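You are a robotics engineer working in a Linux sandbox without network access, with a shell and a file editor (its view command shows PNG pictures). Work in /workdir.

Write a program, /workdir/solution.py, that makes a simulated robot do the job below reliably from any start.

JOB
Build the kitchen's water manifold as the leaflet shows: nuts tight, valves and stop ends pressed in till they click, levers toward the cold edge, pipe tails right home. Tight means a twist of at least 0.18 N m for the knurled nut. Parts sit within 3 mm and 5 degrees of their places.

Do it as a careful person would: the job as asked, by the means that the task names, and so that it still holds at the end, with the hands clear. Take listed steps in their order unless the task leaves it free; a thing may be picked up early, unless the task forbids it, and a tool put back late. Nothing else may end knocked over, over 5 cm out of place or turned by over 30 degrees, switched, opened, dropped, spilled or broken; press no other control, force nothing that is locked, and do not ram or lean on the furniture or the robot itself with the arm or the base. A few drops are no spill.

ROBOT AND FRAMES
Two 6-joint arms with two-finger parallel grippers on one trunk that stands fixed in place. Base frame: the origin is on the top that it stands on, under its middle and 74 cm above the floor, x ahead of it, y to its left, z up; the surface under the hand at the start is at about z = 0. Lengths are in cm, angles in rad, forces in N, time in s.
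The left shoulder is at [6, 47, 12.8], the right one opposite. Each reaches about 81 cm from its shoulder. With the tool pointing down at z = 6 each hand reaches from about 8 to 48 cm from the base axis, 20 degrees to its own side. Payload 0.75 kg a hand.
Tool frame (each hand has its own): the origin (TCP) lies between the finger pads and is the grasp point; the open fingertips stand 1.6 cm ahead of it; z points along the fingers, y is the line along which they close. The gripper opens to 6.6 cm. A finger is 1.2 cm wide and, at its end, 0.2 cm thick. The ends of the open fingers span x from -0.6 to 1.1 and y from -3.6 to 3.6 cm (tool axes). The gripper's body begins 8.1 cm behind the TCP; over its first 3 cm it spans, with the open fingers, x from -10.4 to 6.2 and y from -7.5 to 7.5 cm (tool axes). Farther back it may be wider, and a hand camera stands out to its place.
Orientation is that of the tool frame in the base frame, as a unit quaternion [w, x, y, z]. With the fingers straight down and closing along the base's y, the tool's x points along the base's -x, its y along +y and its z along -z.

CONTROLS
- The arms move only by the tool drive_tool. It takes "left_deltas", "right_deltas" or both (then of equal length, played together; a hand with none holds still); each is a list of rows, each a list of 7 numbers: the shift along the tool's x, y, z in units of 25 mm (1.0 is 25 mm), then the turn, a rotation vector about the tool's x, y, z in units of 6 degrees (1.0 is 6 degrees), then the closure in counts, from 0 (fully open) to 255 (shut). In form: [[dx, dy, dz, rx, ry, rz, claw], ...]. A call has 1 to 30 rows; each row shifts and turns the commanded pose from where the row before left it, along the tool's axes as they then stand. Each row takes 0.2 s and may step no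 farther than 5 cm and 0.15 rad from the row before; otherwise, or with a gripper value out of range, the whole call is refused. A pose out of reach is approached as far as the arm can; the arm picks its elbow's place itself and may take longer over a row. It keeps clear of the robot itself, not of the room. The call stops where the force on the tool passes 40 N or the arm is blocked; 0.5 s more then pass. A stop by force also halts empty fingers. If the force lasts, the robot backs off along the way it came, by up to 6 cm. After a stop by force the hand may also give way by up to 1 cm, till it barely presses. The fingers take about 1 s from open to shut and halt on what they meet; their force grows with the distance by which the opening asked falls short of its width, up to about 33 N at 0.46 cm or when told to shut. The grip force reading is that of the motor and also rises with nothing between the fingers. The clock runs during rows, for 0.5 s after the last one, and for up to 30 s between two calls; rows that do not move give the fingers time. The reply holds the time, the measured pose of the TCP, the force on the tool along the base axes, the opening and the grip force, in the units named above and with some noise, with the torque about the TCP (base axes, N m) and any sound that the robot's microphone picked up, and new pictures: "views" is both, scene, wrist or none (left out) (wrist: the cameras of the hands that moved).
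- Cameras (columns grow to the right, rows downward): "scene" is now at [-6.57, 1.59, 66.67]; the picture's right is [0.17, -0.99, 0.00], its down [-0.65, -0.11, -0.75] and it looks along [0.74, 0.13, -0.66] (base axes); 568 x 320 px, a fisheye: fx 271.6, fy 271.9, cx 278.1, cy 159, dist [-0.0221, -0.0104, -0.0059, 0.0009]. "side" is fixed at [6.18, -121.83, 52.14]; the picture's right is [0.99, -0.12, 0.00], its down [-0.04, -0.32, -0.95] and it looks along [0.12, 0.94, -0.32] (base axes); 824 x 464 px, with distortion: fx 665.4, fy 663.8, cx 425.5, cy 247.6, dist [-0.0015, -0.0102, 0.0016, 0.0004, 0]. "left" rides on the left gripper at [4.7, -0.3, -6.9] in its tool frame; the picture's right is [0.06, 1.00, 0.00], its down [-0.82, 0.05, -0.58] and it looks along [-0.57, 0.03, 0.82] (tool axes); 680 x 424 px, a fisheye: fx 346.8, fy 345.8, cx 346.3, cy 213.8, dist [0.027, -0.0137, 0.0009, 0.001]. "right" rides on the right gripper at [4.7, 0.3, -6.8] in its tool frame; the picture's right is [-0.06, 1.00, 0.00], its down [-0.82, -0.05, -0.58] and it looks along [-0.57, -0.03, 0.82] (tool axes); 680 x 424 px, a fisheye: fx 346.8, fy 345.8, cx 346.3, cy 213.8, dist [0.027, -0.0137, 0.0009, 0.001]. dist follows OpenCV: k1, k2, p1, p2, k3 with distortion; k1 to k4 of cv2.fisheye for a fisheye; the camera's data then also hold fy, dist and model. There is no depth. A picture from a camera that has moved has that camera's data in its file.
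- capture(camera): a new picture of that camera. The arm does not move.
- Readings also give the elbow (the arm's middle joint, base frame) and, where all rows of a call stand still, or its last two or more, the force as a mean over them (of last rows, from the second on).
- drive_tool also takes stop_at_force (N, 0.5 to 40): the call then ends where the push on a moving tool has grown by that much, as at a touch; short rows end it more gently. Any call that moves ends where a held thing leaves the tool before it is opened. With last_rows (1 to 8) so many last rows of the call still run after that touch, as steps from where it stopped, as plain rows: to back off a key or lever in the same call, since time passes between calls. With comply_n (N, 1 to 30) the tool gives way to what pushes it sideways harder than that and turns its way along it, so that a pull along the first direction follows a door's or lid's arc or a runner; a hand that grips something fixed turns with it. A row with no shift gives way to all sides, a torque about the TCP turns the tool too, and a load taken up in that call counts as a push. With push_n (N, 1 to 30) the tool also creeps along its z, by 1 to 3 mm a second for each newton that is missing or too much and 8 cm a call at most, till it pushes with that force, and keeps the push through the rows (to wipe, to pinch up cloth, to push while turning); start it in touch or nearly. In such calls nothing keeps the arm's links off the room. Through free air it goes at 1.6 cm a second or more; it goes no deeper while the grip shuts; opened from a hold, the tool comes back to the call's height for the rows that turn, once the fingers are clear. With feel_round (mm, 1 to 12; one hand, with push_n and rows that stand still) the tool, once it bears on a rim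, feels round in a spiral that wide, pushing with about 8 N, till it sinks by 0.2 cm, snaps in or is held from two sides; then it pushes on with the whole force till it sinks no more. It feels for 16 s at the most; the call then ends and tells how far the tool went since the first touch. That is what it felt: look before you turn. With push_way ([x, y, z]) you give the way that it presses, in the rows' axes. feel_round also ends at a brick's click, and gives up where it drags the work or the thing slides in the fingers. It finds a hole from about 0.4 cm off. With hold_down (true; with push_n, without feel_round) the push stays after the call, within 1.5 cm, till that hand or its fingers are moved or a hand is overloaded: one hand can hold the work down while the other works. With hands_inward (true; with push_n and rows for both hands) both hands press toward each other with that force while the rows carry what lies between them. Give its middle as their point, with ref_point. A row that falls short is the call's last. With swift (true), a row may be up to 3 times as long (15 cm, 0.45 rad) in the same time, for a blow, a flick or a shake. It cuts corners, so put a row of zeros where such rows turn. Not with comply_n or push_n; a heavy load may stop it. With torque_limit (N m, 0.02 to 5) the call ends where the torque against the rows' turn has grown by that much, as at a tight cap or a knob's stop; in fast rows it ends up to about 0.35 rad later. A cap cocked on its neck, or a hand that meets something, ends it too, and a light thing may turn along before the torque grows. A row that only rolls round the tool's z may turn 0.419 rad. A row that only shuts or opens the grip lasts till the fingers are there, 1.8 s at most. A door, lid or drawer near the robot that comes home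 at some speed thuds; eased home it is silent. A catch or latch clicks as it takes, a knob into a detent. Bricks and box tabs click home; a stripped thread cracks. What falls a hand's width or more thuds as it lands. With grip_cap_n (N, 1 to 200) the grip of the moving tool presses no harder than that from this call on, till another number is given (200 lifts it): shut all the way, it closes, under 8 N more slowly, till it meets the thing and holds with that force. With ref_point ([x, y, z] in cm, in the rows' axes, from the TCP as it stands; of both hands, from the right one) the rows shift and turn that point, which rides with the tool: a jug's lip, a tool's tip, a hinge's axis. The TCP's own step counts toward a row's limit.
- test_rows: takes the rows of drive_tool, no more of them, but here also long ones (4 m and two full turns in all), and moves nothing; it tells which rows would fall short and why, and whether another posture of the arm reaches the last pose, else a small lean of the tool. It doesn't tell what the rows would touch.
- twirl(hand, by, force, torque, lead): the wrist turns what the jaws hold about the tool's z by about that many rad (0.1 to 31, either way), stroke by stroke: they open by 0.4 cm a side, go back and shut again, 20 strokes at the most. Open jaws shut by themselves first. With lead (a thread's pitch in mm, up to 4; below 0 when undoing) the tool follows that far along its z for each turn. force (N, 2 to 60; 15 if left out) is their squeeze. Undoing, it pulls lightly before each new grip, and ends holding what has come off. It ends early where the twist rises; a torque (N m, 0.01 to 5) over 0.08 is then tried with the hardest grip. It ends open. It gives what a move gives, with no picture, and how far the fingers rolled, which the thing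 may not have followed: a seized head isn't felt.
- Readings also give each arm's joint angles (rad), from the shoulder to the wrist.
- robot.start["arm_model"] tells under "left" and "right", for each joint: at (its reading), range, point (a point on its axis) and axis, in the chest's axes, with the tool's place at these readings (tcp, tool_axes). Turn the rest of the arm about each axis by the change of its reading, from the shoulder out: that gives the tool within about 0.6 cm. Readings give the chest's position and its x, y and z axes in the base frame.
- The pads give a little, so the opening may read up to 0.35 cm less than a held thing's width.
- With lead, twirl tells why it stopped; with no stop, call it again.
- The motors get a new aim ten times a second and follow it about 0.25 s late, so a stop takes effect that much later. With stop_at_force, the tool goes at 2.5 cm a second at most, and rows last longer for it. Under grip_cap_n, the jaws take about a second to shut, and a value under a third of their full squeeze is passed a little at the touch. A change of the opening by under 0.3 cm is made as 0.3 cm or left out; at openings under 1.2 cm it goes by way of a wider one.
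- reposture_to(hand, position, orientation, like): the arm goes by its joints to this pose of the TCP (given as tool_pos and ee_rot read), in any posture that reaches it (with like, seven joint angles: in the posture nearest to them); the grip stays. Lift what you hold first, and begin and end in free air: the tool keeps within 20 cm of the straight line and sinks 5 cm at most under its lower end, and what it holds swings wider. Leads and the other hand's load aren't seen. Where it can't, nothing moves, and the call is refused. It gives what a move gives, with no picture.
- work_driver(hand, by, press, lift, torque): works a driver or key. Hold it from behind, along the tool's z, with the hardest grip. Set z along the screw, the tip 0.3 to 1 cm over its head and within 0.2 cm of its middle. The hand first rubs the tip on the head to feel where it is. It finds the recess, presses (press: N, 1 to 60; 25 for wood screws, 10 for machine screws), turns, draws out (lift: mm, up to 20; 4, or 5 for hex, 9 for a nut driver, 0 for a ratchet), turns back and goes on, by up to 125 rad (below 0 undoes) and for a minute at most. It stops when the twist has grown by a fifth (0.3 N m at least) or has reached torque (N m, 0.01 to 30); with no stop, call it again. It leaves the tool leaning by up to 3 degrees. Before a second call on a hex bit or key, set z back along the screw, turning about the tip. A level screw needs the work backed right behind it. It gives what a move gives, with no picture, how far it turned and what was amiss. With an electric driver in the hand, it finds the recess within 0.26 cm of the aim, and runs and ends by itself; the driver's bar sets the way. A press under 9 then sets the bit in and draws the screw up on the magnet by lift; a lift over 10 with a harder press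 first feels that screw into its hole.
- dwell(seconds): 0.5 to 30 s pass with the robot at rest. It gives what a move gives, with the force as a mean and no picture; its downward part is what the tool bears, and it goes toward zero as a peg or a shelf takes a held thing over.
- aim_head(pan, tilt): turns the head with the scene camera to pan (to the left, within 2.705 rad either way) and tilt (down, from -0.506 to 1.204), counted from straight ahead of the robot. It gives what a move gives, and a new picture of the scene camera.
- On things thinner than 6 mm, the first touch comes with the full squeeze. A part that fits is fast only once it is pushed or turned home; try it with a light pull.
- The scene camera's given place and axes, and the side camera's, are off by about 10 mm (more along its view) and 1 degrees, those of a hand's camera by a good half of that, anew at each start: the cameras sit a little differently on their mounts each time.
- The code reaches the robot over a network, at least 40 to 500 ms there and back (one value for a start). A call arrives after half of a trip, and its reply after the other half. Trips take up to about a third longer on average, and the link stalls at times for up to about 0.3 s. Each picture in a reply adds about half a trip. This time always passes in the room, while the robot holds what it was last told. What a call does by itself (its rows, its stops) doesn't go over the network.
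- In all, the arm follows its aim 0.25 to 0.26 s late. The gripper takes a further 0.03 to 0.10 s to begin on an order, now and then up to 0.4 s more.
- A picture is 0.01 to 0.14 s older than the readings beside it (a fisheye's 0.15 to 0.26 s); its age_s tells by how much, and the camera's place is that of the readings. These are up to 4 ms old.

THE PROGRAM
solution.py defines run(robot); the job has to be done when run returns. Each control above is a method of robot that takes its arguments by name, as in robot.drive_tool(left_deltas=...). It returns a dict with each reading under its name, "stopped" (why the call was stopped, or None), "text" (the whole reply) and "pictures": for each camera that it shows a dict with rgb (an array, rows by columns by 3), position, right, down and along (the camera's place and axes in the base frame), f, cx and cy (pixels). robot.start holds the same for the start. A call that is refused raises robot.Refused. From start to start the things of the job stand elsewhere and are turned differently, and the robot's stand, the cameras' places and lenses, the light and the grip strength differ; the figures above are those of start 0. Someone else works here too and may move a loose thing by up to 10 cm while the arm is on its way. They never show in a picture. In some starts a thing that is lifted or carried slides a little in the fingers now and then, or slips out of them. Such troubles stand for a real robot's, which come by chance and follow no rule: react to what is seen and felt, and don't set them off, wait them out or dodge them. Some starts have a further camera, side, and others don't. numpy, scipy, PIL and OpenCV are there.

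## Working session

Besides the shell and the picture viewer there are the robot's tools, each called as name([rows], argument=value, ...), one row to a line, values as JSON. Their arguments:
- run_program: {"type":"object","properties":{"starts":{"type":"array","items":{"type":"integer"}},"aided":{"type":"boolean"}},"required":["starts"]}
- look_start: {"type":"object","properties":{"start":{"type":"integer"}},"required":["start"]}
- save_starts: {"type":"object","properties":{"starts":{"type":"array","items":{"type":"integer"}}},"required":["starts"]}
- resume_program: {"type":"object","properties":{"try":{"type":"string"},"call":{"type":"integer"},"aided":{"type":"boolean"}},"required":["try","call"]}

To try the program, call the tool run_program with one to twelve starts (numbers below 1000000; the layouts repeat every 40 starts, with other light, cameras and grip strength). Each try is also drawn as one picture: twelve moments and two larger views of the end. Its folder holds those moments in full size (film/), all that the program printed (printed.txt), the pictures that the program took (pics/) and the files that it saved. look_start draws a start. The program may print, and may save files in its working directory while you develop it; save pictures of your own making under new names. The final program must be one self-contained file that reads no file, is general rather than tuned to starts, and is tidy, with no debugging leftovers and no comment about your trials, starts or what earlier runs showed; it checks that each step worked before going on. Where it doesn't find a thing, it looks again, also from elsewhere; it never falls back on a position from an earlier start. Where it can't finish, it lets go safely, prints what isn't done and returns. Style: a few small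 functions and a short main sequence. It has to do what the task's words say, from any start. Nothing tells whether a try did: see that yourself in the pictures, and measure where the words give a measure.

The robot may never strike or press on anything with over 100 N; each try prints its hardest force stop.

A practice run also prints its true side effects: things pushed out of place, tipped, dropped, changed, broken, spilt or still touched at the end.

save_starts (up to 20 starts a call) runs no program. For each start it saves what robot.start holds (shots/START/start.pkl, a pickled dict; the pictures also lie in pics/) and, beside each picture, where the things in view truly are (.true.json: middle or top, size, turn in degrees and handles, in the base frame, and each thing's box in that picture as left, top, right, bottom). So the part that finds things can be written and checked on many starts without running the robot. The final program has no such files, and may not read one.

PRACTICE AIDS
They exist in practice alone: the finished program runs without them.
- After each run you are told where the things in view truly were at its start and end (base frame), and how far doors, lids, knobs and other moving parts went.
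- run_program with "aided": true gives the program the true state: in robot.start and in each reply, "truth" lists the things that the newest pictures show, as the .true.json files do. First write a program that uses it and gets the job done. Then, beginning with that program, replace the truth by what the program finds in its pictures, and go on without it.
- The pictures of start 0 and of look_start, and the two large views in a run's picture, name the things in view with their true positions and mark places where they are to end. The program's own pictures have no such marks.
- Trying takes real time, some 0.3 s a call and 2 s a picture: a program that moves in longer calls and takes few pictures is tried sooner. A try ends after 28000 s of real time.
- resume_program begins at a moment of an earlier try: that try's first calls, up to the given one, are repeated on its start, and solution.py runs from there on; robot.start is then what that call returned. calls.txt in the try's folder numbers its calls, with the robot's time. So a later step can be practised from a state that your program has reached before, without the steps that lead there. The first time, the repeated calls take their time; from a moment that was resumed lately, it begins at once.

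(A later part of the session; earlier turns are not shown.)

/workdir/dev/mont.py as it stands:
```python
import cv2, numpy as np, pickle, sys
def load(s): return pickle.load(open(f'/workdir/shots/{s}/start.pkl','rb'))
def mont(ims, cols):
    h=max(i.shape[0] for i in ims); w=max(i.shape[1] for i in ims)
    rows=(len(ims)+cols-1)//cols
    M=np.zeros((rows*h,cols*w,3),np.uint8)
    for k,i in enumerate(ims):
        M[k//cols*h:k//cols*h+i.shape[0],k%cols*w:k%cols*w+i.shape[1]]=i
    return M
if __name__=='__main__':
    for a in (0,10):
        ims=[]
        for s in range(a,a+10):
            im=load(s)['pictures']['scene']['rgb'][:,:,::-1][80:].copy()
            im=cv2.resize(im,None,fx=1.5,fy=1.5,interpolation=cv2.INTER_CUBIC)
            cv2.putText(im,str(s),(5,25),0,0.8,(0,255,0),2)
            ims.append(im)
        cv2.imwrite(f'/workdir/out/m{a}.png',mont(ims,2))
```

View /workdir/out/m0.png

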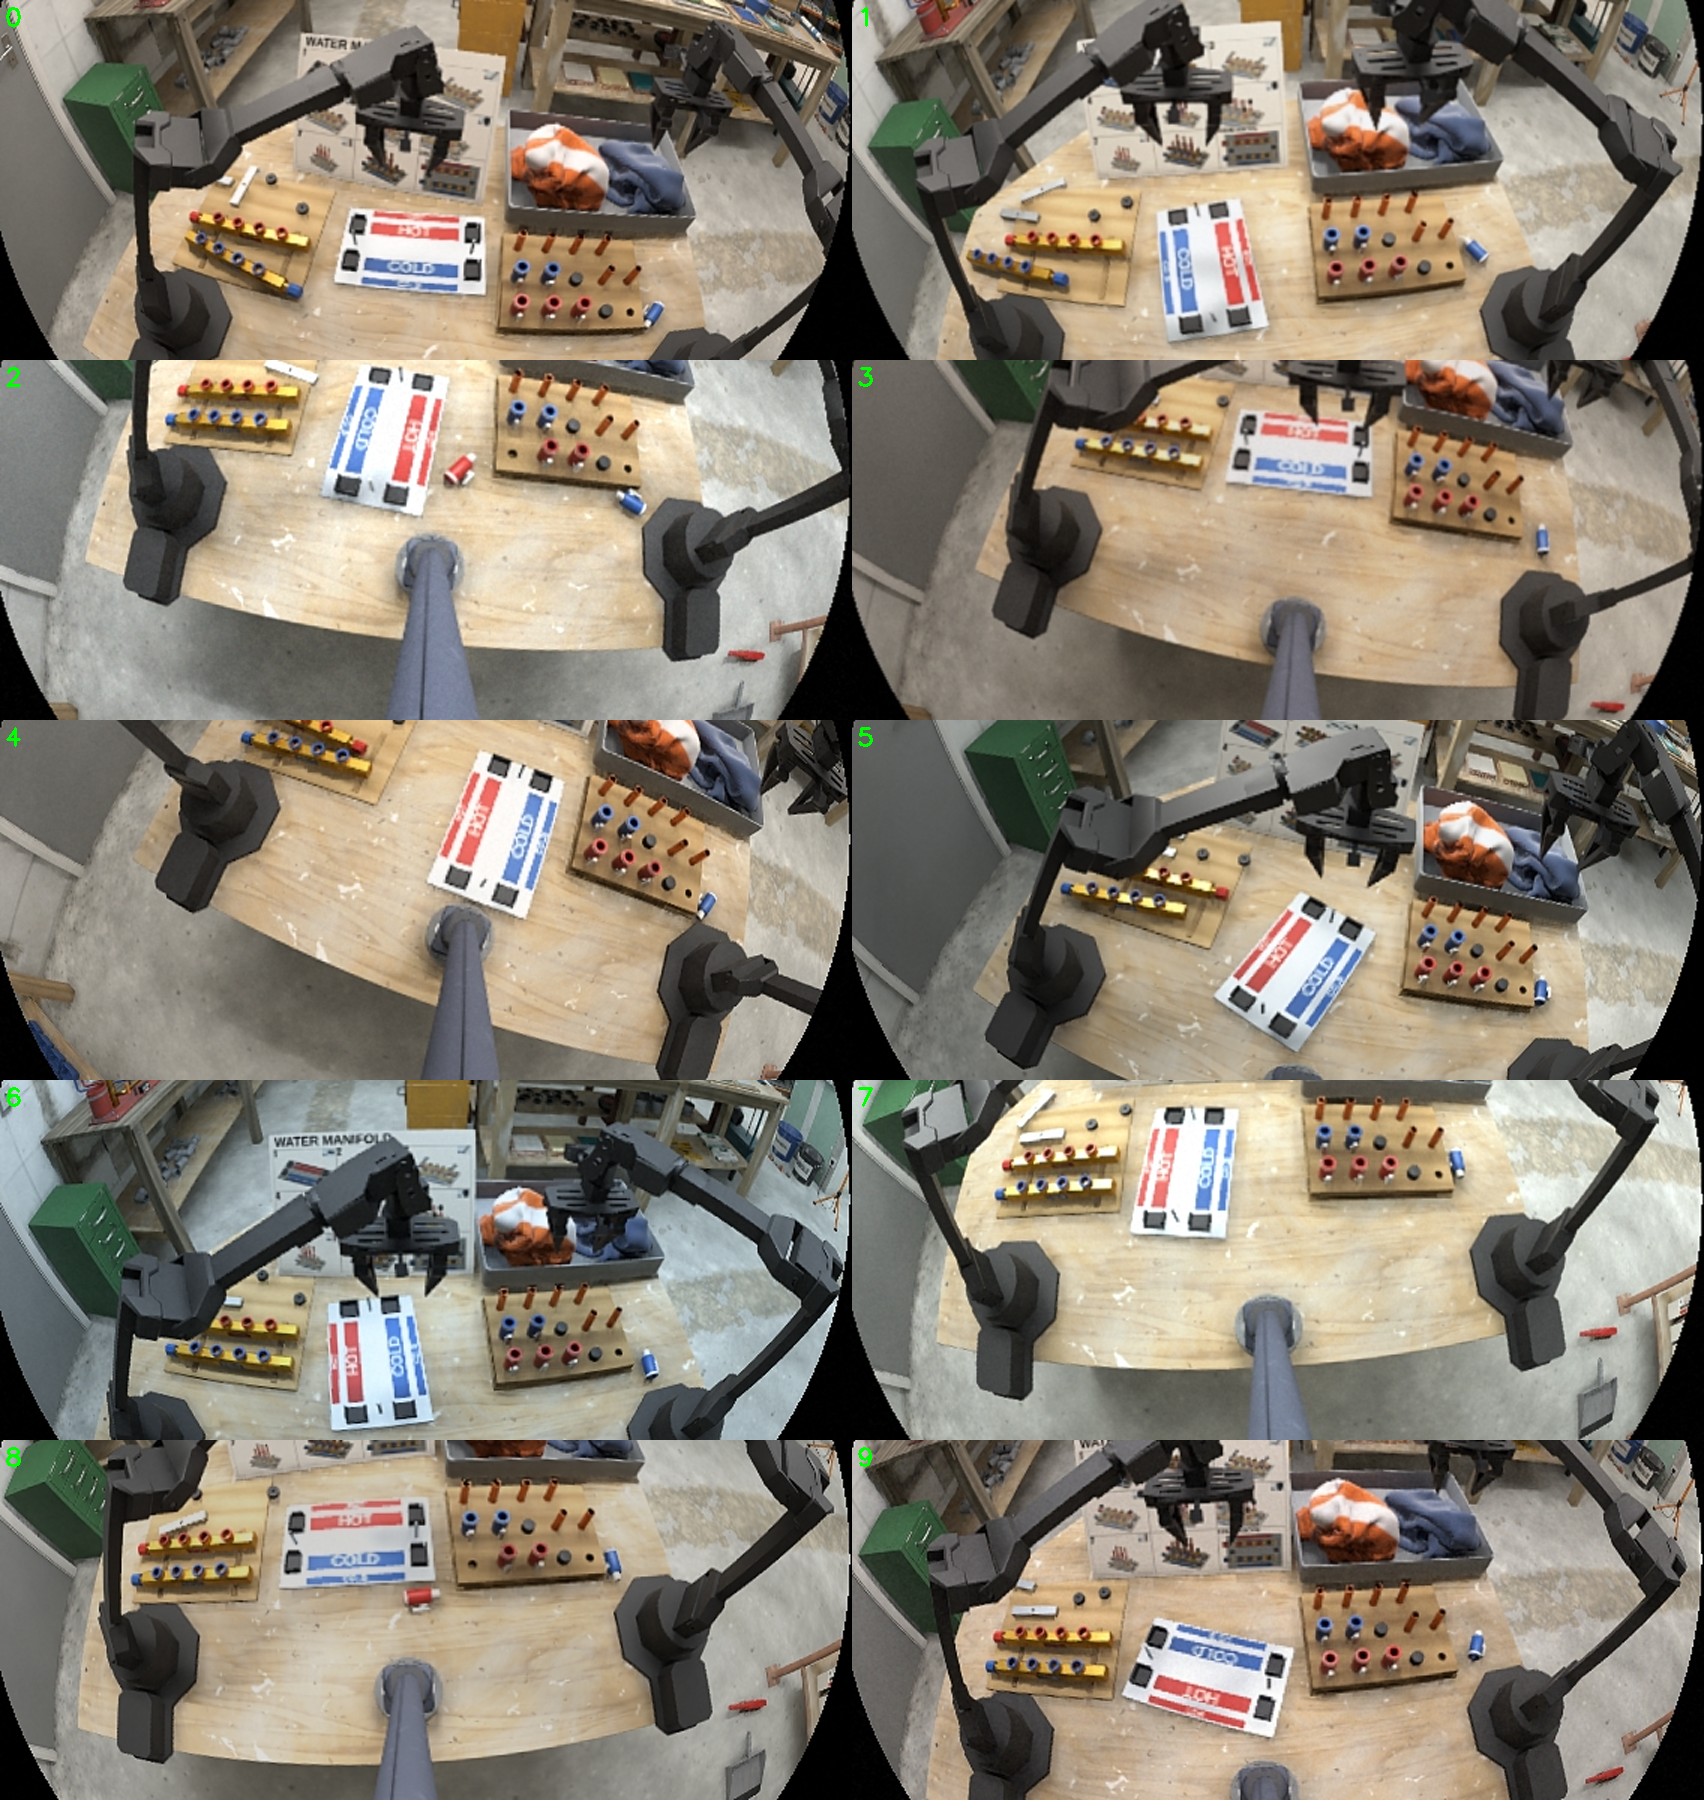

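```bash
cd /workdir; cat > dev/tab.py <<'E'
import json, glob
for s in range(40):
    t=json.load(open(f'/workdir/shots/{s}/pics/000_scene.true.json'))['things']
    d={}
    for x in t: d.setdefault(x['name'],[]).append(x)
    f=lambda x:f"({x['centre'][0]:.0f},{x['centre'][1]:.0f},{x['centre'][2]:.1f} y{x['yaw']:.0f} t{x['tilt']})"
    print(s,' '.join(n[:4]+':'+''.join(f(x) for x in d.get(n,[])) for n in ['manifold wall plate','hot manifold','cold manifold','bridge clamp','blue stem valve']), {k[:8]:len(v) for k,v in d.items() if k not in ['manifold wall plate','hot manifold','cold manifold','bridge clamp','blue stem valve']})
E
python3 dev/tab.py
```

```text
0 mani:(31,8,2.7 y-86 t0) hot :(28,40,3.4 y-90 t0) cold:(20,38,3.4 y79 t0) brid:(39,46,1.1 y-179 t4)(40,55,1.1 y-96 t4) blue:(20,-38,1.1 y49 t90) {'pipe tai': 6, 'red stem': 3, 'stop end': 1}
1 mani:(25,11,2.7 y-171 t0) hot :(28,40,3.4 y-90 t0) cold:(21,50,3.2 y83 t3) brid:(35,54,1.1 y-96 t4)(42,49,1.1 y120 t4) blue:(22,-40,1.1 y-62 t90) {'pipe tai': 6, 'red stem': 3, 'stop end': 1}
2 mani:(23,10,2.7 y175 t0) hot :(28,40,3.4 y-90 t0) cold:(21,40,3.4 y-90 t0) brid:(34,30,1.1 y74 t4)(40,46,1.5 y-90 t0) blue:(15,-34,1.3 y-26 t90) {'pipe tai': 6, 'red stem': 3, 'stop end': 1}
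3 mani:(33,4,2.7 y-86 t0) hot :(32,35,3.4 y-90 t0) cold:(26,35,3.4 y-90 t0) brid:(40,41,1.5 y-90 t0)(46,42,1.5 y-112 t0) blue:(23,-47,1.1 y-92 t90) {'pipe tai': 6, 'red stem': 3, 'stop end': 1}
4 mani:(20,-1,2.7 y-1 t0) hot :(27,40,3.3 y82 t2) cold:(21,37,3.4 y-88 t0) brid:(34,41,1.5 y-90 t0)(42,46,1.1 y-93 t4) blue:(20,-43,1.1 y60 t90) {'pipe tai': 6, 'red stem': 3, 'stop end': 1}
5 mani:(23,4,2.7 y-19 t0) hot :(32,34,3.4 y91 t0) cold:(25,41,3.3 y-82 t2) brid:(40,41,1.5 y-90 t0)(45,41,1.5 y-90 t0) blue:(26,-44,1.4 y79 t90) {'pipe tai': 6, 'red stem': 3, 'stop end': 1}
6 mani:(29,7,2.7 y7 t0) hot :(32,35,3.4 y-90 t0) cold:(26,35,3.4 y-90 t0) brid:(40,41,1.5 y-90 t0)(47,49,0.7 y113 t0) blue:(22,-45,1.1 y-94 t90) {'pipe tai': 6, 'red stem': 3, 'stop end': 1}
7 mani:(30,13,2.7 y-6 t0) hot :(32,40,3.4 y-90 t0) cold:(26,40,3.4 y-90 t0) brid:(40,46,1.5 y-90 t0)(48,50,1.1 y147 t4) blue:(27,-38,1.1 y84 t90) {'pipe tai': 6, 'red stem': 3, 'stop end': 1}
8 mani:(27,8,2.7 y-90 t0) hot :(28,40,3.4 y-90 t0) cold:(21,40,3.4 y-90 t0) brid:(33,44,1.5 y-75 t0)(42,55,0.7 y127 t0) blue:(19,-38,1.3 y90 t90) {'pipe tai': 6, 'red stem': 3, 'stop end': 1}
9 mani:(21,8,2.7 y73 t0) hot :(28,40,3.4 y-90 t0) cold:(21,40,3.4 y-90 t0) brid:(34,46,1.5 y-90 t0)(42,54,1.1 y-104 t4) blue:(22,-43,1.1 y-120 t90) {'pipe tai': 6, 'red stem': 3, 'stop end': 1}
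10 mani:(28,-2,2.7 y-96 t0) hot :(33,32,3.4 y-79 t0) cold:(26,30,3.4 y-90 t0) brid:(46,45,1.1 y8 t4)(45,36,1.5 y-90 t0) blue:(19,-46,1.4 y-161 t90) {'pipe tai': 6, 'red stem': 3, 'stop end': 1}
11 mani:(35,4,2.7 y-77 t0) hot :(32,35,3.4 y-90 t0) cold:(26,35,3.4 y-90 t0) brid:(40,41,1.5 y-90 t0)(48,39,1.1 y-179 t4) blue:(23,-45,1.1 y60 t90) {'pipe tai': 6, 'red stem': 3, 'stop end': 1}
12 mani:(26,7,2.7 y12 t0) hot :(28,40,3.4 y-90 t0) cold:(21,40,3.4 y-90 t0) brid:(34,46,1.5 y-90 t0)(43,43,1.1 y-40 t4) blue:(23,-39,1.1 y80 t90) {'pipe tai': 6, 'red stem': 3, 'stop end': 1}
13 mani:(30,9,2.7 y-101 t0) hot :(28,40,3.4 y-90 t0) cold:(18,40,3.4 y-95 t0) brid:(35,39,1.5 y-104 t0)(41,53,1.1 y-123 t4) blue:(23,-41,1.1 y86 t90) {'pipe tai': 6, 'red stem': 3, 'stop end': 1}
14 mani:(26,8,2.7 y15 t0) hot :(28,40,3.4 y-90 t0) cold:(21,40,3.4 y-90 t0) brid:(34,46,1.5 y-90 t0)(43,50,1.1 y-124 t4) blue:(23,-43,1.1 y-178 t90) {'pipe tai': 6, 'red stem': 3, 'stop end': 1}
15 mani:(26,8,2.7 y-94 t0) hot :(28,40,3.4 y-90 t0) cold:(21,40,3.4 y-90 t0) brid:(32,38,1.5 y-81 t0)(42,49,1.1 y-54 t4) blue:(20,-41,1.1 y151 t90) {'pipe tai': 6, 'red stem': 3, 'stop end': 1}
16 mani:(29,0,2.7 y164 t0) hot :(32,35,3.4 y-90 t0) cold:(24,38,3.3 y-105 t1) brid:(40,41,1.5 y-90 t0)(45,41,1.5 y-90 t0) blue:(20,-47,1.1 y-136 t90) {'pipe tai': 6, 'red stem': 3, 'stop end': 1}
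17 mani:(31,-6,2.7 y-84 t0) hot :(32,25,3.4 y-90 t0) cold:(26,25,3.4 y-90 t0) brid:(42,28,1.5 y-20 t0)(48,37,1.1 y-161 t4) blue:(21,-52,1.3 y-10 t90) {'pipe tai': 6, 'red stem': 3, 'stop end': 1}
18 mani:(32,4,2.7 y-83 t0) hot :(28,35,3.4 y-90 t0) cold:(21,35,3.4 y-90 t0) brid:(34,41,1.5 y-90 t0)(41,48,1.1 y-81 t4) blue:(22,-48,1.1 y-165 t90) {'pipe tai': 6, 'red stem': 3, 'stop end': 1}
19 mani:(29,3,2.7 y-18 t0) hot :(32,35,3.4 y-90 t0) cold:(25,39,3.3 y86 t2) brid:(39,45,1.1 y-90 t4)(42,36,1.5 y-179 t0) blue:(18,-36,1.1 y134 t90) {'pipe tai': 6, 'red stem': 3, 'stop end': 1}
20 mani:(30,2,2.7 y-11 t0) hot :(32,35,3.4 y-90 t0) cold:(24,42,3.4 y-107 t2) brid:(48,47,1.1 y164 t4)(48,38,1.1 y-24 t4) blue:(24,-45,1.4 y60 t90) {'pipe tai': 6, 'red stem': 3, 'stop end': 1}
21 mani:(30,2,2.7 y171 t0) hot :(32,35,3.4 y-90 t0) cold:(23,34,3.4 y-96 t0) brid:(41,44,1.5 y91 t0)(48,49,0.7 y121 t0) blue:(28,-50,1.1 y-128 t90) {'pipe tai': 6, 'red stem': 3, 'stop end': 1}
22 mani:(29,4,2.7 y154 t0) hot :(32,35,3.4 y-90 t0) cold:(25,34,3.4 y104 t0) brid:(40,41,1.5 y-90 t0)(45,41,1.5 y-90 t0) blue:(28,-46,1.1 y-158 t90) {'pipe tai': 6, 'red stem': 3, 'stop end': 1}
23 mani:(27,7,2.7 y-92 t0) hot :(27,43,3.4 y-100 t0) cold:(21,40,3.4 y-90 t0) brid:(39,55,1.1 y7 t4)(40,46,1.5 y-90 t0) blue:(25,-38,1.1 y49 t90) {'pipe tai': 6, 'red stem': 3, 'stop end': 1}
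24 mani:(24,5,2.7 y-167 t0) hot :(32,35,3.4 y-90 t0) cold:(27,42,3.4 y-84 t2) brid:(38,35,1.5 y103 t0)(47,48,1.1 y-109 t4) blue:(20,-41,1.3 y-3 t90) {'pipe tai': 6, 'red stem': 3, 'stop end': 1}
25 mani:(27,4,2.7 y-5 t0) hot :(32,35,3.4 y-90 t0) cold:(23,44,3.3 y-70 t3) brid:(40,48,1.1 y112 t4)(45,41,1.5 y-90 t0) blue:(21,-48,1.1 y-129 t90) {'pipe tai': 6, 'red stem': 3, 'stop end': 1}
26 mani:(34,3,2.7 y-83 t0) hot :(31,34,3.4 y90 t0) cold:(25,36,3.4 y-88 t0) brid:(37,27,1.5 y-94 t0)(40,44,1.5 y-95 t0) blue:(27,-48,1.1 y-85 t90) {'pipe tai': 6, 'red stem': 3, 'stop end': 1}
27 mani:(25,3,2.7 y-103 t0) hot :(32,35,3.4 y-90 t0) cold:(26,35,3.4 y-90 t0) brid:(39,48,1.1 y-100 t4)(47,46,1.1 y-128 t4) blue:(24,-44,1.1 y-89 t90) {'pipe tai': 6, 'red stem': 3, 'stop end': 1}
28 mani:(32,3,2.7 y-98 t0) hot :(32,34,3.4 y-90 t0) cold:(25,34,3.4 y-90 t0) brid:(39,45,1.1 y78 t4)(46,40,1.5 y70 t0) blue:(20,-45,1.1 y-151 t90) {'pipe tai': 6, 'red stem': 3, 'stop end': 1}
29 mani:(33,-2,2.7 y-80 t0) hot :(32,32,3.4 y-91 t0) cold:(23,42,3.2 y-69 t3) brid:(38,41,1.1 y100 t4)(50,41,0.7 y-82 t180) blue:(28,-51,1.1 y-67 t90) {'pipe tai': 6, 'red stem': 3, 'stop end': 1}
30 mani:(30,0,2.7 y1 t0) hot :(31,44,3.2 y-92 t3) cold:(25,34,3.4 y-92 t0) brid:(39,40,1.5 y-92 t0)(45,40,1.5 y-92 t0) blue:(31,-46,1.1 y-5 t90) {'pipe tai': 6, 'red stem': 3, 'stop end': 1}
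31 mani:(33,-1,2.7 y93 t0) hot :(32,30,3.4 y-90 t0) cold:(26,30,3.4 y-90 t0) brid:(40,36,1.5 y-90 t0)(45,45,1.1 y-88 t4) blue:(31,-53,1.1 y1 t90) {'pipe tai': 6, 'red stem': 3, 'stop end': 1}
32 mani:(29,3,2.7 y-99 t0) hot :(32,37,3.4 y-90 t0) cold:(25,37,3.4 y-90 t0) brid:(39,46,1.1 y93 t4)(48,43,1.1 y46 t4) blue:(24,-38,4.2 y-90 t0) {'pipe tai': 6, 'red stem': 3, 'stop end': 1}
33 mani:(26,11,2.7 y-10 t0) hot :(30,46,3.4 y-88 t2) cold:(23,41,3.4 y-93 t0) brid:(38,30,1.1 y-91 t4)(44,44,1.5 y64 t0) blue:(28,-39,1.1 y130 t90) {'pipe tai': 6, 'red stem': 3, 'stop end': 1}
34 mani:(32,1,2.7 y-9 t0) hot :(32,35,3.4 y-90 t0) cold:(28,40,3.3 y90 t2) brid:(40,50,1.1 y-55 t4)(47,37,1.1 y147 t4) blue:(25,-49,1.1 y-28 t90) {'pipe tai': 6, 'red stem': 3, 'stop end': 1}
35 mani:(23,13,2.7 y12 t0) hot :(28,40,3.4 y-90 t0) cold:(21,40,3.4 y-90 t0) brid:(34,46,1.5 y-90 t0)(40,46,1.5 y-90 t0) blue:(21,-42,1.1 y17 t90) {'pipe tai': 6, 'red stem': 3, 'stop end': 1}
36 mani:(30,2,2.7 y24 t0) hot :(33,40,3.3 y-98 t2) cold:(26,35,3.4 y-90 t0) brid:(40,41,1.5 y-90 t0)(45,45,1.1 y66 t4) blue:(24,-46,1.1 y73 t90) {'pipe tai': 6, 'red stem': 3, 'stop end': 1}
37 mani:(30,10,2.7 y-83 t0) hot :(28,40,3.4 y-90 t0) cold:(21,40,3.4 y-90 t0) brid:(34,51,1.1 y105 t4)(42,50,0.7 y-69 t0) blue:(19,-42,1.1 y-8 t90) {'pipe tai': 6, 'red stem': 3, 'stop end': 1}
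38 mani:(27,6,2.7 y-7 t0) hot :(32,37,3.4 y-89 t0) cold:(27,39,3.3 y94 t0) brid:(38,38,1.5 y100 t0)(48,37,1.1 y82 t4) blue:(26,-47,1.1 y5 t90) {'pipe tai': 6, 'red stem': 3, 'stop end': 1}
39 mani:(28,4,2.7 y11 t0) hot :(33,40,3.3 y88 t2) cold:(23,41,3.4 y71 t0) brid:(40,41,1.5 y-90 t0)(47,41,1.1 y-120 t4) blue:(22,-47,1.1 y-82 t90) {'pipe tai': 6, 'red stem': 3, 'stop end': 1}
```

```bash
cd /workdir; cat > dev/base.py <<'E'
import numpy as np, cv2, time, pickle
from scipy.spatial.transform import Rotation as Rot
np.set_printoptions(precision=2, suppress=True, linewidth=200)

def quat2R(q): return Rot.from_quat([q[1],q[2],q[3],q[0]]).as_matrix()
def R2quat(R):
    q=Rot.from_matrix(R).as_quat(); return [q[3],q[0],q[1],q[2]]
def rotv(v): return Rot.from_rotvec(v).as_matrix()
def logR(R): return Rot.from_matrix(R).as_rotvec()
DOWN=np.diag([-1.,1,-1])
def down(yaw=0,pitch=0): return rotv([0,0,np.radians(yaw)])@rotv([0,-np.radians(pitch),0])@DOWN

class Arm:
    def __init__(s,robot,side):
        s.robot=robot; s.side=side; s.claw=0; s.take(robot.start); s.cp=s.p.copy(); s.cR=s.R.copy()
    def take(s,r):
        s.r=r; s.p=np.array(r[s.side+'_tool_pos'],float); s.R=quat2R(r[s.side+'_ee_rot'])
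        s.f=np.array(r[s.side+'_force']); s.q=np.array(r[s.side+'_joint angles']); s.open=r[s.side+'_opening']
    def rows(s,p0,R0,p,R,step=3.,astep=.12,n=None):
        w=logR(R0.T@R); d=np.array(p)-p0
        n=n or int(max(1,np.ceil(np.linalg.norm(d)/step),np.ceil(np.linalg.norm(w)/astep)))
        out=[]
        for k in range(n):
            Rk=R0@rotv(w*k/n)
            out.append([*(Rk.T@d/n/2.5),*(w/n/np.radians(6)),s.claw])
        return [[float(x) for x in r] for r in out]
    def drive(s,rows,**kw):
        r=s.robot.drive_tool(**{s.side+'_deltas':rows},**kw); s.take(r); return r
    def go(s,p,R,views='none',**kw):
        rows=s.rows(s.p,s.R,p,R)
        r=s.drive(rows,views=views,**kw)
        print(s.side,'go',np.array(p),'got',s.p,'dR',np.degrees(logR(s.R@R.T)),'f',s.f,r['stopped'],'t',r['time'])
        return r
E
cat > dev/e1.py <<'E'
def run(robot):
    import os; print(os.getcwd(), os.path.exists('/workdir/dev/base.py'))
    L=Arm(robot,'left'); Rr=Arm(robot,'right')
    r=L.go([30,10,28],down(0,40),views='wrist'); print(r['text']); print(r.keys())
    L.go([30,10,28],down(0,40))
    L.go([30,10,28],down(0,40))
    for z,x in ((28,38),(18,36),(10,36)):
        for y in (20,10,0):
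            L.go([x,y,z],down(0,35),views='wrist')
    L.go([30,30,30],down(0,0))
    L.go([30,50,30],down(0,0))
    r=robot.aim_head(pan=0.1,tilt=0.8); print(r['text'])
    r=robot.aim_head(pan=0.0,tilt=1.1)
E
cat dev/base.py dev/e1.py > solution.py
```

```text
(no output)
```

run_program(starts=[0], aided=true)

```text
start 0: the program ran to its end; ended at 27 s after 16 calls; force stops 0; side effects: none; picture: runs/004_start0/film.png
truly, at the start (base frame, cm): manifold wall plate middle [31.2, 7.5, 2.7], turned -86.0 degrees; hot manifold middle [27.5, 40.2, 3.4], turned -90.0 degrees; cold manifold middle [20.2, 38.4, 3.4], turned 79.0 degrees; pipe tail middle [26.5, -27.9, 4.3], turned -180.0 degrees; pipe tail middle [26.5, -33.3, 4.3], turned -180.0 degrees; pipe tail middle [32.9, -11.7, 4.3], turned -180.0 degrees; pipe tail middle [32.9, -17.1, 4.3], turned -180.0 degrees; pipe tail middle [32.9, -22.5, 4.3], turned -180.0 degrees; pipe tail middle [32.9, -27.9, 4.3], turned -180.0 degrees; bridge clamp middle [39.1, 46.0, 1.1], turned -179.0 degrees; bridge clamp middle [39.5, 54.9, 1.1], turned -96.0 degrees; red stem valve middle [19.5, -11.7, 4.2], turned -90.0 degrees; red stem valve middle [19.5, -17.1, 4.2], turned -90.0 degrees; red stem valve middle [19.5, -22.5, 4.2], turned -90.0 degrees; stop end middle [20.1, -27.9, 2.7], turned -180.0 degrees; blue stem valve middle [19.9, -38.4, 1.1], turned 49.0 degrees
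truly, at the end (base frame, cm): manifold wall plate middle [31.2, 7.5, 2.7], turned -86.0 degrees; hot manifold middle [27.5, 40.2, 3.4], turned -90.0 degrees; cold manifold middle [20.2, 38.4, 3.4], turned 79.0 degrees; pipe tail middle [26.5, -27.9, 4.3], turned -180.0 degrees; pipe tail middle [26.5, -33.3, 4.3], turned -180.0 degrees; pipe tail middle [32.9, -11.7, 4.3], turned -180.0 degrees; pipe tail middle [32.9, -17.1, 4.3], turned -180.0 degrees; pipe tail middle [32.9, -22.5, 4.3], turned -180.0 degrees; pipe tail middle [32.9, -27.9, 4.3], turned -180.0 degrees; bridge clamp middle [39.1, 46.0, 1.1], turned -179.0 degrees; bridge clamp middle [39.5, 54.9, 1.1], turned -96.0 degrees; red stem valve middle [19.5, -11.7, 4.2], turned -90.0 degrees; red stem valve middle [19.5, -17.1, 4.2], turned -90.0 degrees; red stem valve middle [19.5, -22.5, 4.2], turned -90.0 degrees; stop end middle [20.1, -27.9, 2.7], turned -180.0 degrees; blue stem valve middle [19.9, -38.4, 1.1], turned 49.0 degrees
0.0, 1.0, 0.0], [0.0, 0.0, 1.0]]
head pan, tilt: [0.168, 0.717]
dict_keys(['stopped', 'text', 'time', 'left_tool_pos', 'left_ee_rot', 'left_force', 'left_wrist_torque', 'left_opening', 'left_grasp_force', 'left_joint angles', 'left_elbow', 'right_tool_pos', 'right_ee_rot', 'right_force', 'right_wrist_torque', 'right_opening', 'right_grasp_force', 'right_joint angles', 'right_elbow', "left joints allow a turn about the tool's z of", 'chest position', 'chest axes', 'head pan, tilt', 'truth', 'pictures'])
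left go [30 10 28] got [29.93 10.   27.98] dR [ 0.25 -0.24 -0.03] f [  3.3 -10.6   2.9] None t 2.7
left go [30 10 28] got [29.93 10.01 28.02] dR [ 0.15 -0.35 -0.07] f [  4.1 -11.9   3.7] None t 3.5
left go [38 20 28] got [38.01 19.88 27.96] dR [-0.58  0.45 -0.06] f [ 5.1 -9.5  4.5] None t 5.2
left go [38 10 28] got [37.95 10.61 29.02] dR [-1.27 -0.64 -0.16] f [-4.6  8.6 -5.2] None t 6.7
left go [38  0 28] got [38.18 -0.25 27.7 ] dR [ 0.87  0.2  -0.09] f [-2.6  7.  -0.8] None t 8.6
left go [36 20 18] got [36.17 19.59 17.28] dR [ 0.51  0.56 -0.08] f [ 5.5 -9.3  1. ] None t 11.1
left go [36 10 18] got [36.   10.67 19.05] dR [-1.01 -0.75  0.16] f [-4.   8.5 -2.7] None t 12.6
left go [36  0 18] got [36.01 -0.03 17.94] dR [-0.29 -0.38  0.15] f [-4.4 13.2 -3.6] None t 14.1
left go [36 20 10] got [35.61 19.36  9.1 ] dR [ 1.23  1.17 -0.09] f [ 5.  -8.4 -2.3] None t 16.4
left go [36 10 10] got [36.18 10.59 11.11] dR [-1.34 -0.89  0.06] f [-2.8  8.6 -1.2] None t 17.9
left go [36  0 10] got [36.   -0.15 10.08] dR [ 0.18 -0.28  0.18] f [-4.1 12.   0.6] None t 19.4
left go [30 30 30] got [30.4  29.64 29.08] dR [ 0.69  1.15 -0.46] f [ 1.7 -2.  -4.4] None t 22.7
left go [30 50 30] got [29.84 50.39 30.28] dR [-1.15  0.11  0.34] f [ 3.  -0.1 -1.8] None t 24.7
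time: 25.9
left_tool_pos: [29.76, 50.54, 30.33]
left_ee_rot: [-0.001, -0.003, 1.0, -0.012]
left_force: [3.1, -0.9, -1.3]
left_wrist_torque: [0.11, -0.18, 0.04]
left_opening: 6.61
left_grasp_force: 0.0
left_joint angles: [-0.168, -0.358, 0.0, 1.684, 0.024, 1.822, -0.157]
left_elbow: [1.11, 46.19, 42.99]
right_tool_pos: [38.92, -33.87, 27.03]
right_ee_rot: [-0.003, 0.0, 1.0, -0.003]
right_force: [-0.4, 0.4, 0.2]
right_wrist_torque: [-0.05, 0.0, -0.02]
right_opening: 6.61
right_grasp_force: 0.1
right_joint angles: [0.38, -0.002, 0.0, 1.433, -0.003, 1.719, 0.379]
right_elbow: [11.48, -44.8, 42.81]
chest position: [-0.0, 0.0, 12.8]
chest axes: [[1.0, 0.0, 0.0], [0.0, 1.0, 0.0], [0.0, 0.0, 1.0]]
head pan, tilt: [0.101, 0.799]
```

```bash
cd /workdir; ls runs/004_start0 runs/004_start0/pics; head -50 runs/004_start0/printed.txt; cat runs/004_start0/calls.txt | cut -c1-200; python3 - <<'E'
import cv2,glob,sys
sys.path.insert(0,'dev')
from mont import mont
fs=sorted(glob.glob('runs/004_start0/pics/*left.png'))[1:]
print(fs)
cv2.imwrite('out/a.png',mont([cv2.imread(f)[::-1,::-1] for f in fs[1:]],3))
E
```

```text
runs/004_start0:
calls.txt
film
film.png
pics
printed.txt
solution.py

runs/004_start0/pics:
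000_left.json
000_left.png
000_right.json
000_right.png
000_scene.json
000_scene.png
000_side.json
000_side.png
001_left.json
001_left.png
004_left.json
004_left.png
006_left.json
006_left.png
007_left.json
007_left.png
008_left.json
008_left.png
010_left.json
010_left.png
011_left.json
011_left.png
012_left.json
012_left.png
014_left.json
014_left.png
015_left.json
015_left.png
019_scene.json
019_scene.png
020_scene.json
020_scene.png
/workdir/runs/004_start0 True
left go [30 10 28] got [29.97  9.8  27.25] dR [0.86 0.74 0.31] f [  3.4 -11.5   3.7] None t 1.8
time: 1.8
left_tool_pos: [29.97, 9.8, 27.25]
left_ee_rot: [0.336, 0.0, 0.942, 0.008]
left_force: [3.4, -11.5, 3.7]
left_wrist_torque: [0.13, 0.14, 0.08]
left_opening: 6.61
left_grasp_force: 0.1
left_joint angles: [1.278, 0.108, 0.0, 1.438, -0.665, 1.421, 1.321]
left_elbow: [8.69, 38.2, 42.0]
right_tool_pos: [38.92, -33.83, 27.05]
right_ee_rot: [-0.002, -0.001, 1.0, -0.003]
right_force: [1.7, 1.4, 0.6]
right_wrist_torque: [-0.13, 0.05, -0.02]
right_opening: 6.61
right_grasp_force: 0.1
right_joint angles: [0.382, -0.002, 0.0, 1.431, -0.003, 1.721, 0.379]
right_elbow: [11.48, -44.8, 42.81]
left joints allow a turn about the tool's z of: [4.363, -1.745]
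chest position: [-0.0, 0.0, 12.8]
chest axes: [[1.0, 0.0, 0.0], [0.0, 1.0, 0.0], [0.0, 0.0, 1.0]]
head pan, tilt: [0.168, 0.717]
dict_keys(['stopped', 'text', 'time', 'left_tool_pos', 'left_ee_rot', 'left_force', 'left_wrist_torque', 'left_opening', 'left_grasp_force', 'left_joint angles', 'left_elbow', 'right_tool_pos', 'right_ee_rot', 'right_force', 'right_wrist_torque', 'right_opening', 'right_grasp_force', 'right_joint angles', 'right_elbow', "left joints allow a turn about the tool's z of", 'chest position', 'chest axes', 'head pan, tilt', 'truth', 'pictures'])
left go [30 10 28] got [29.93 10.   27.98] dR [ 0.25 -0.24 -0.03] f [  3.3 -10.6   2.9] None t 2.7
left go [30 10 28] got [29.93 10.01 28.02] dR [ 0.15 -0.35 -0.07] f [  4.1 -11.9   3.7] None t 3.5
left go [38 20 28] got [38.01 19.88 27.96] dR [-0.58  0.45 -0.06] f [ 5.1 -9.5  4.5] None t 5.2
left go [38 10 28] got [37.95 10.61 29.02] dR [-1.27 -0.64 -0.16] f [-4.6  8.6 -5.2] None t 6.7
left go [38  0 28] got [38.18 -0.25 27.7 ] dR [ 0.87  0.2  -0.09] f [-2.6  7.  -0.8] None t 8.6
left go [36 20 18] got [36.17 19.59 17.28] dR [ 0.51  0.56 -0.08] f [ 5.5 -9.3  1. ] None t 11.1
left go [36 10 18] got [36.   10.67 19.05] dR [-1.01 -0.75  0.16] f [-4.   8.5 -2.7] None t 12.6
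left go [36  0 18] got [36.01 -0.03 17.94] dR [-0.29 -0.38  0.15] f [-4.4 13.2 -3.6] None t 14.1
left go [36 20 10] got [35.61 19.36  9.1 ] dR [ 1.23  1.17 -0.09] f [ 5.  -8.4 -2.3] None t 16.4
left go [36 10 10] got [36.18 10.59 11.11] dR [-1.34 -0.89  0.06] f [-2.8  8.6 -1.2] None t 17.9
left go [36  0 10] got [36.   -0.15 10.08] dR [ 0.18 -0.28  0.18] f [-4.1 12.   0.6] None t 19.4
left go [30 30 30] got [30.4  29.64 29.08] dR [ 0.69  1.15 -0.46] f [ 1.7 -2.  -4.4] None t 22.7
left go [30 50 30] got [29.84 50.39 30.28] dR [-1.15  0.11  0.34] f [ 3.  -0.1 -1.8] None t 24.7
time: 25.9
left_tool_pos: [29.76, 50.54, 30.33]
left_ee_rot: [-0.001, -0.003, 1.0, -0.012]
left_force: [3.1, -0.9, -1.3]
left_wrist_torque: [0.11, -0.18, 0.04]
left_opening: 6.61
left_grasp_force: 0.0
left_joint angles: [-0.168, -0.358, 0.0, 1.684, 0.024, 1.822, -0.157]
left_elbow: [1.11, 46.19, 42.99]
right_tool_pos: [38.92, -33.87, 27.03]
right_ee_rot: [-0.003, 0.0, 1.0, -0.003]
right_force: [-0.4, 0.4, 0.2]
right_wrist_torque: [-0.05, 0.0, -0.02]
1 1.8 s drive_tool
2 2.7 s drive_tool
3 3.5 s drive_tool
4 5.2 s drive_tool
5 6.7 s drive_tool
6 8.6 s drive_tool
7 11.1 s drive_tool
8 12.6 s drive_tool
9 14.1 s drive_tool
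10 16.4 s drive_tool
11 17.9 s drive_tool
12 19.4 s drive_tool
13 22.7 s drive_tool
14 24.7 s drive_tool
15 25.9 s aim_head
16 27.3 s aim_head
['runs/004_start0/pics/001_left.png', 'runs/004_start0/pics/004_left.png', 'runs/004_start0/pics/006_left.png', 'runs/004_start0/pics/007_left.png', 'runs/004_start0/pics/008_left.png', 'runs/004_start0/pics/010_left.png', 'runs/004_start0/pics/011_left.png', 'runs/004_start0/pics/012_left.png', 'runs/004_start0/pics/014_left.png', 'runs/004_start0/pics/015_left.png']
```

View /workdir/out/a.png

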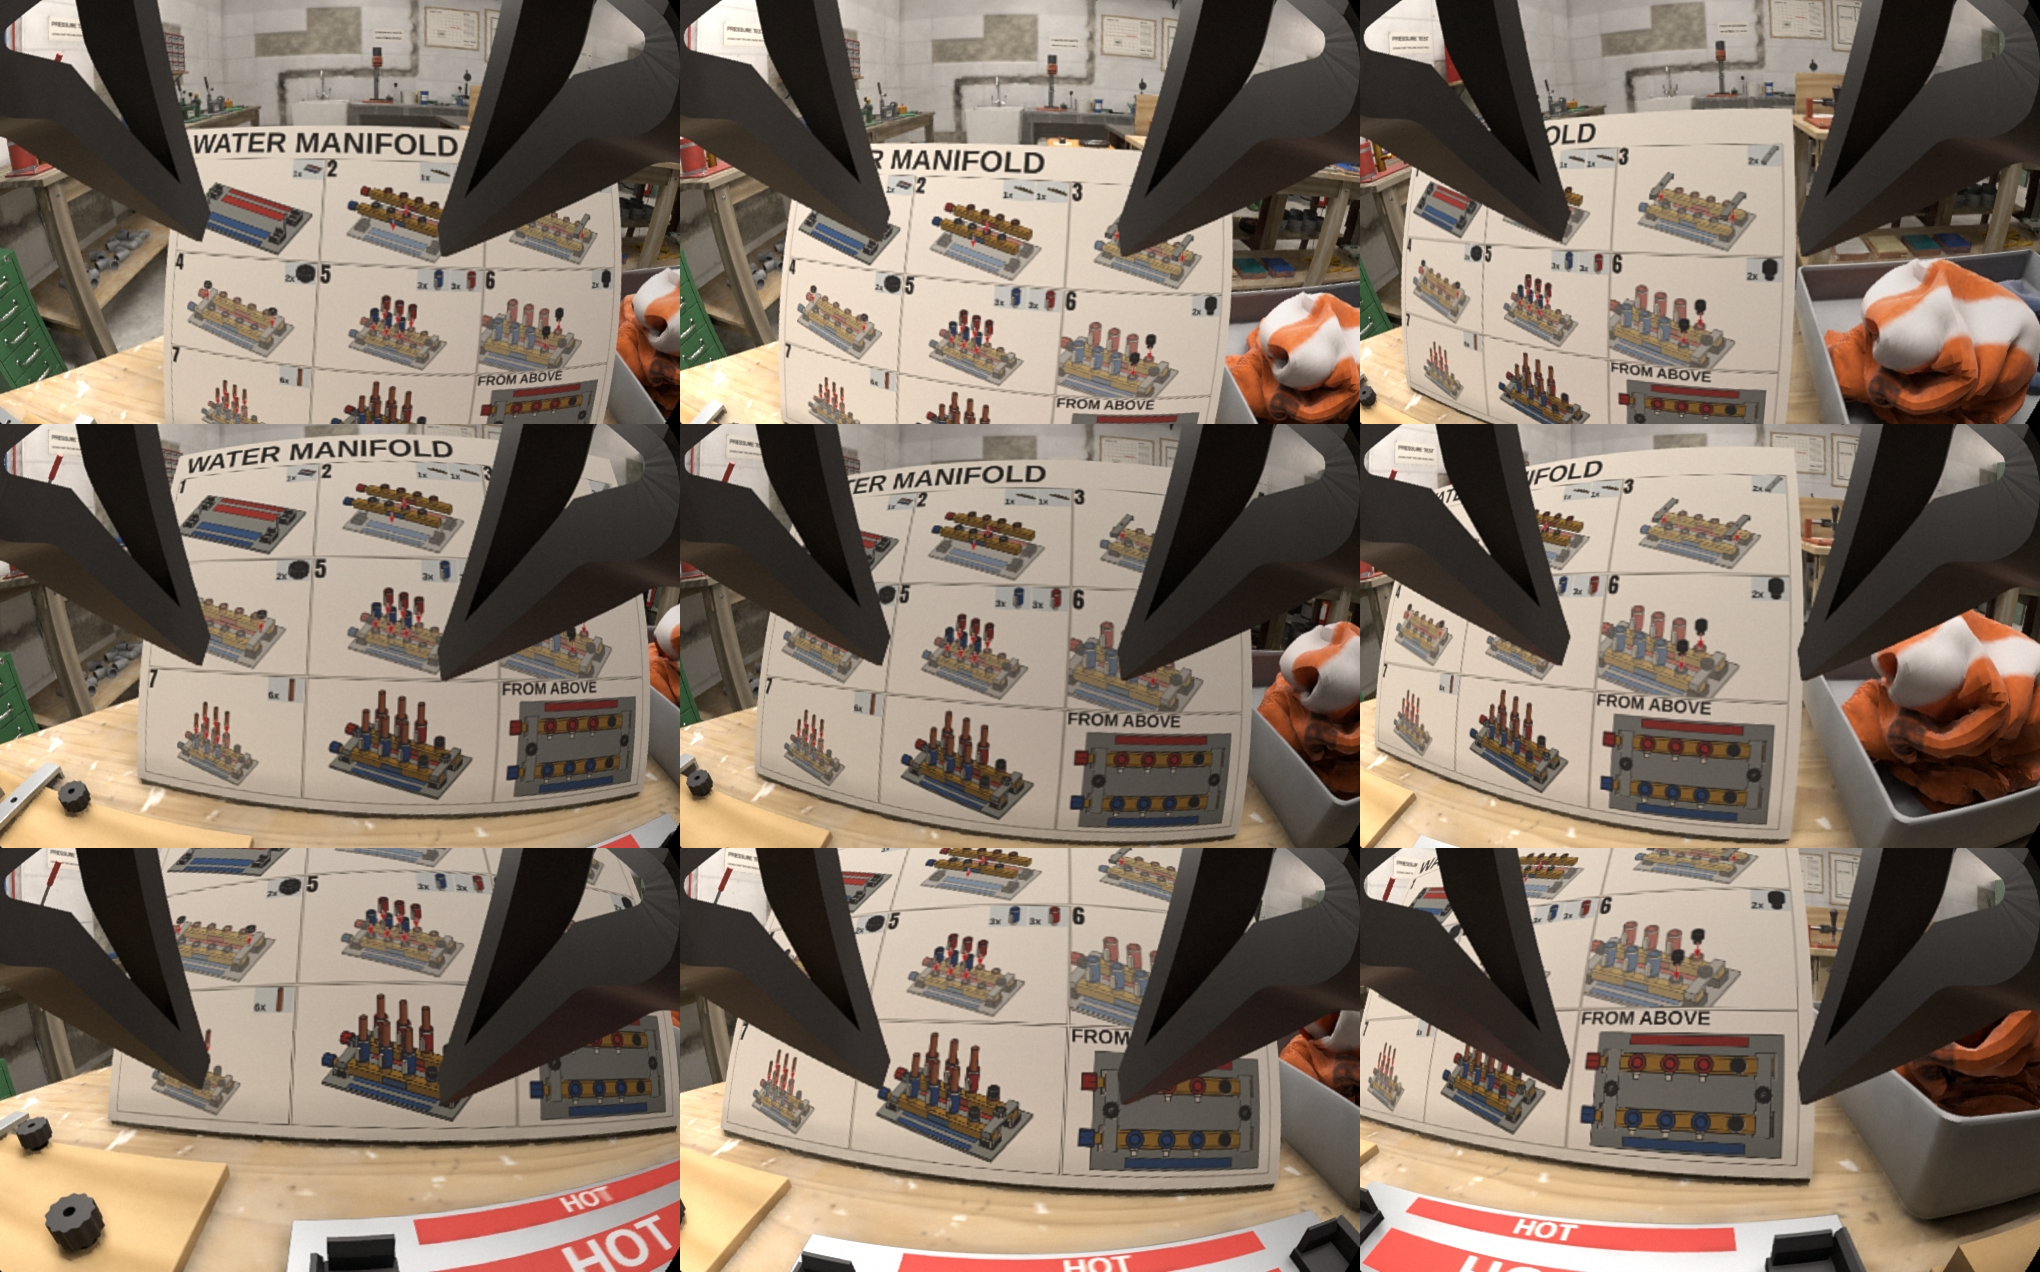

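```bash
cd /workdir; python3 - <<'E'
import cv2,glob,sys,numpy as np
sys.path.insert(0,'dev')
from mont import *
P='runs/004_start0/pics/'
g=lambda n:cv2.imread(P+n+'_left.png')[::-1,::-1]
z=lambda im,x0,y0,x1,y1,k:cv2.resize(im[y0:y1,x0:x1],None,fx=k,fy=k,interpolation=cv2.INTER_CUBIC)
ims=[z(g('015'),210,160,450,330,3),z(g('011'),250,20,410,133,4.5),z(g('014'),180,170,390,319,3.4),z(g('006'),240,170,400,283,4.5)]
cv2.imwrite('out/a.png',mont(ims,2))
ims=[]
for s in range(40):
    im=load(s)['pictures']['left']['rgb'][::-1,::-1,::-1]
    im=im[60:290,200:500].copy()
    cv2.putText(im,str(s),(5,25),0,0.8,(0,255,0),2); ims.append(im)
cv2.imwrite('out/b.png',mont(ims,7))
E
```

```text
(no output)
```

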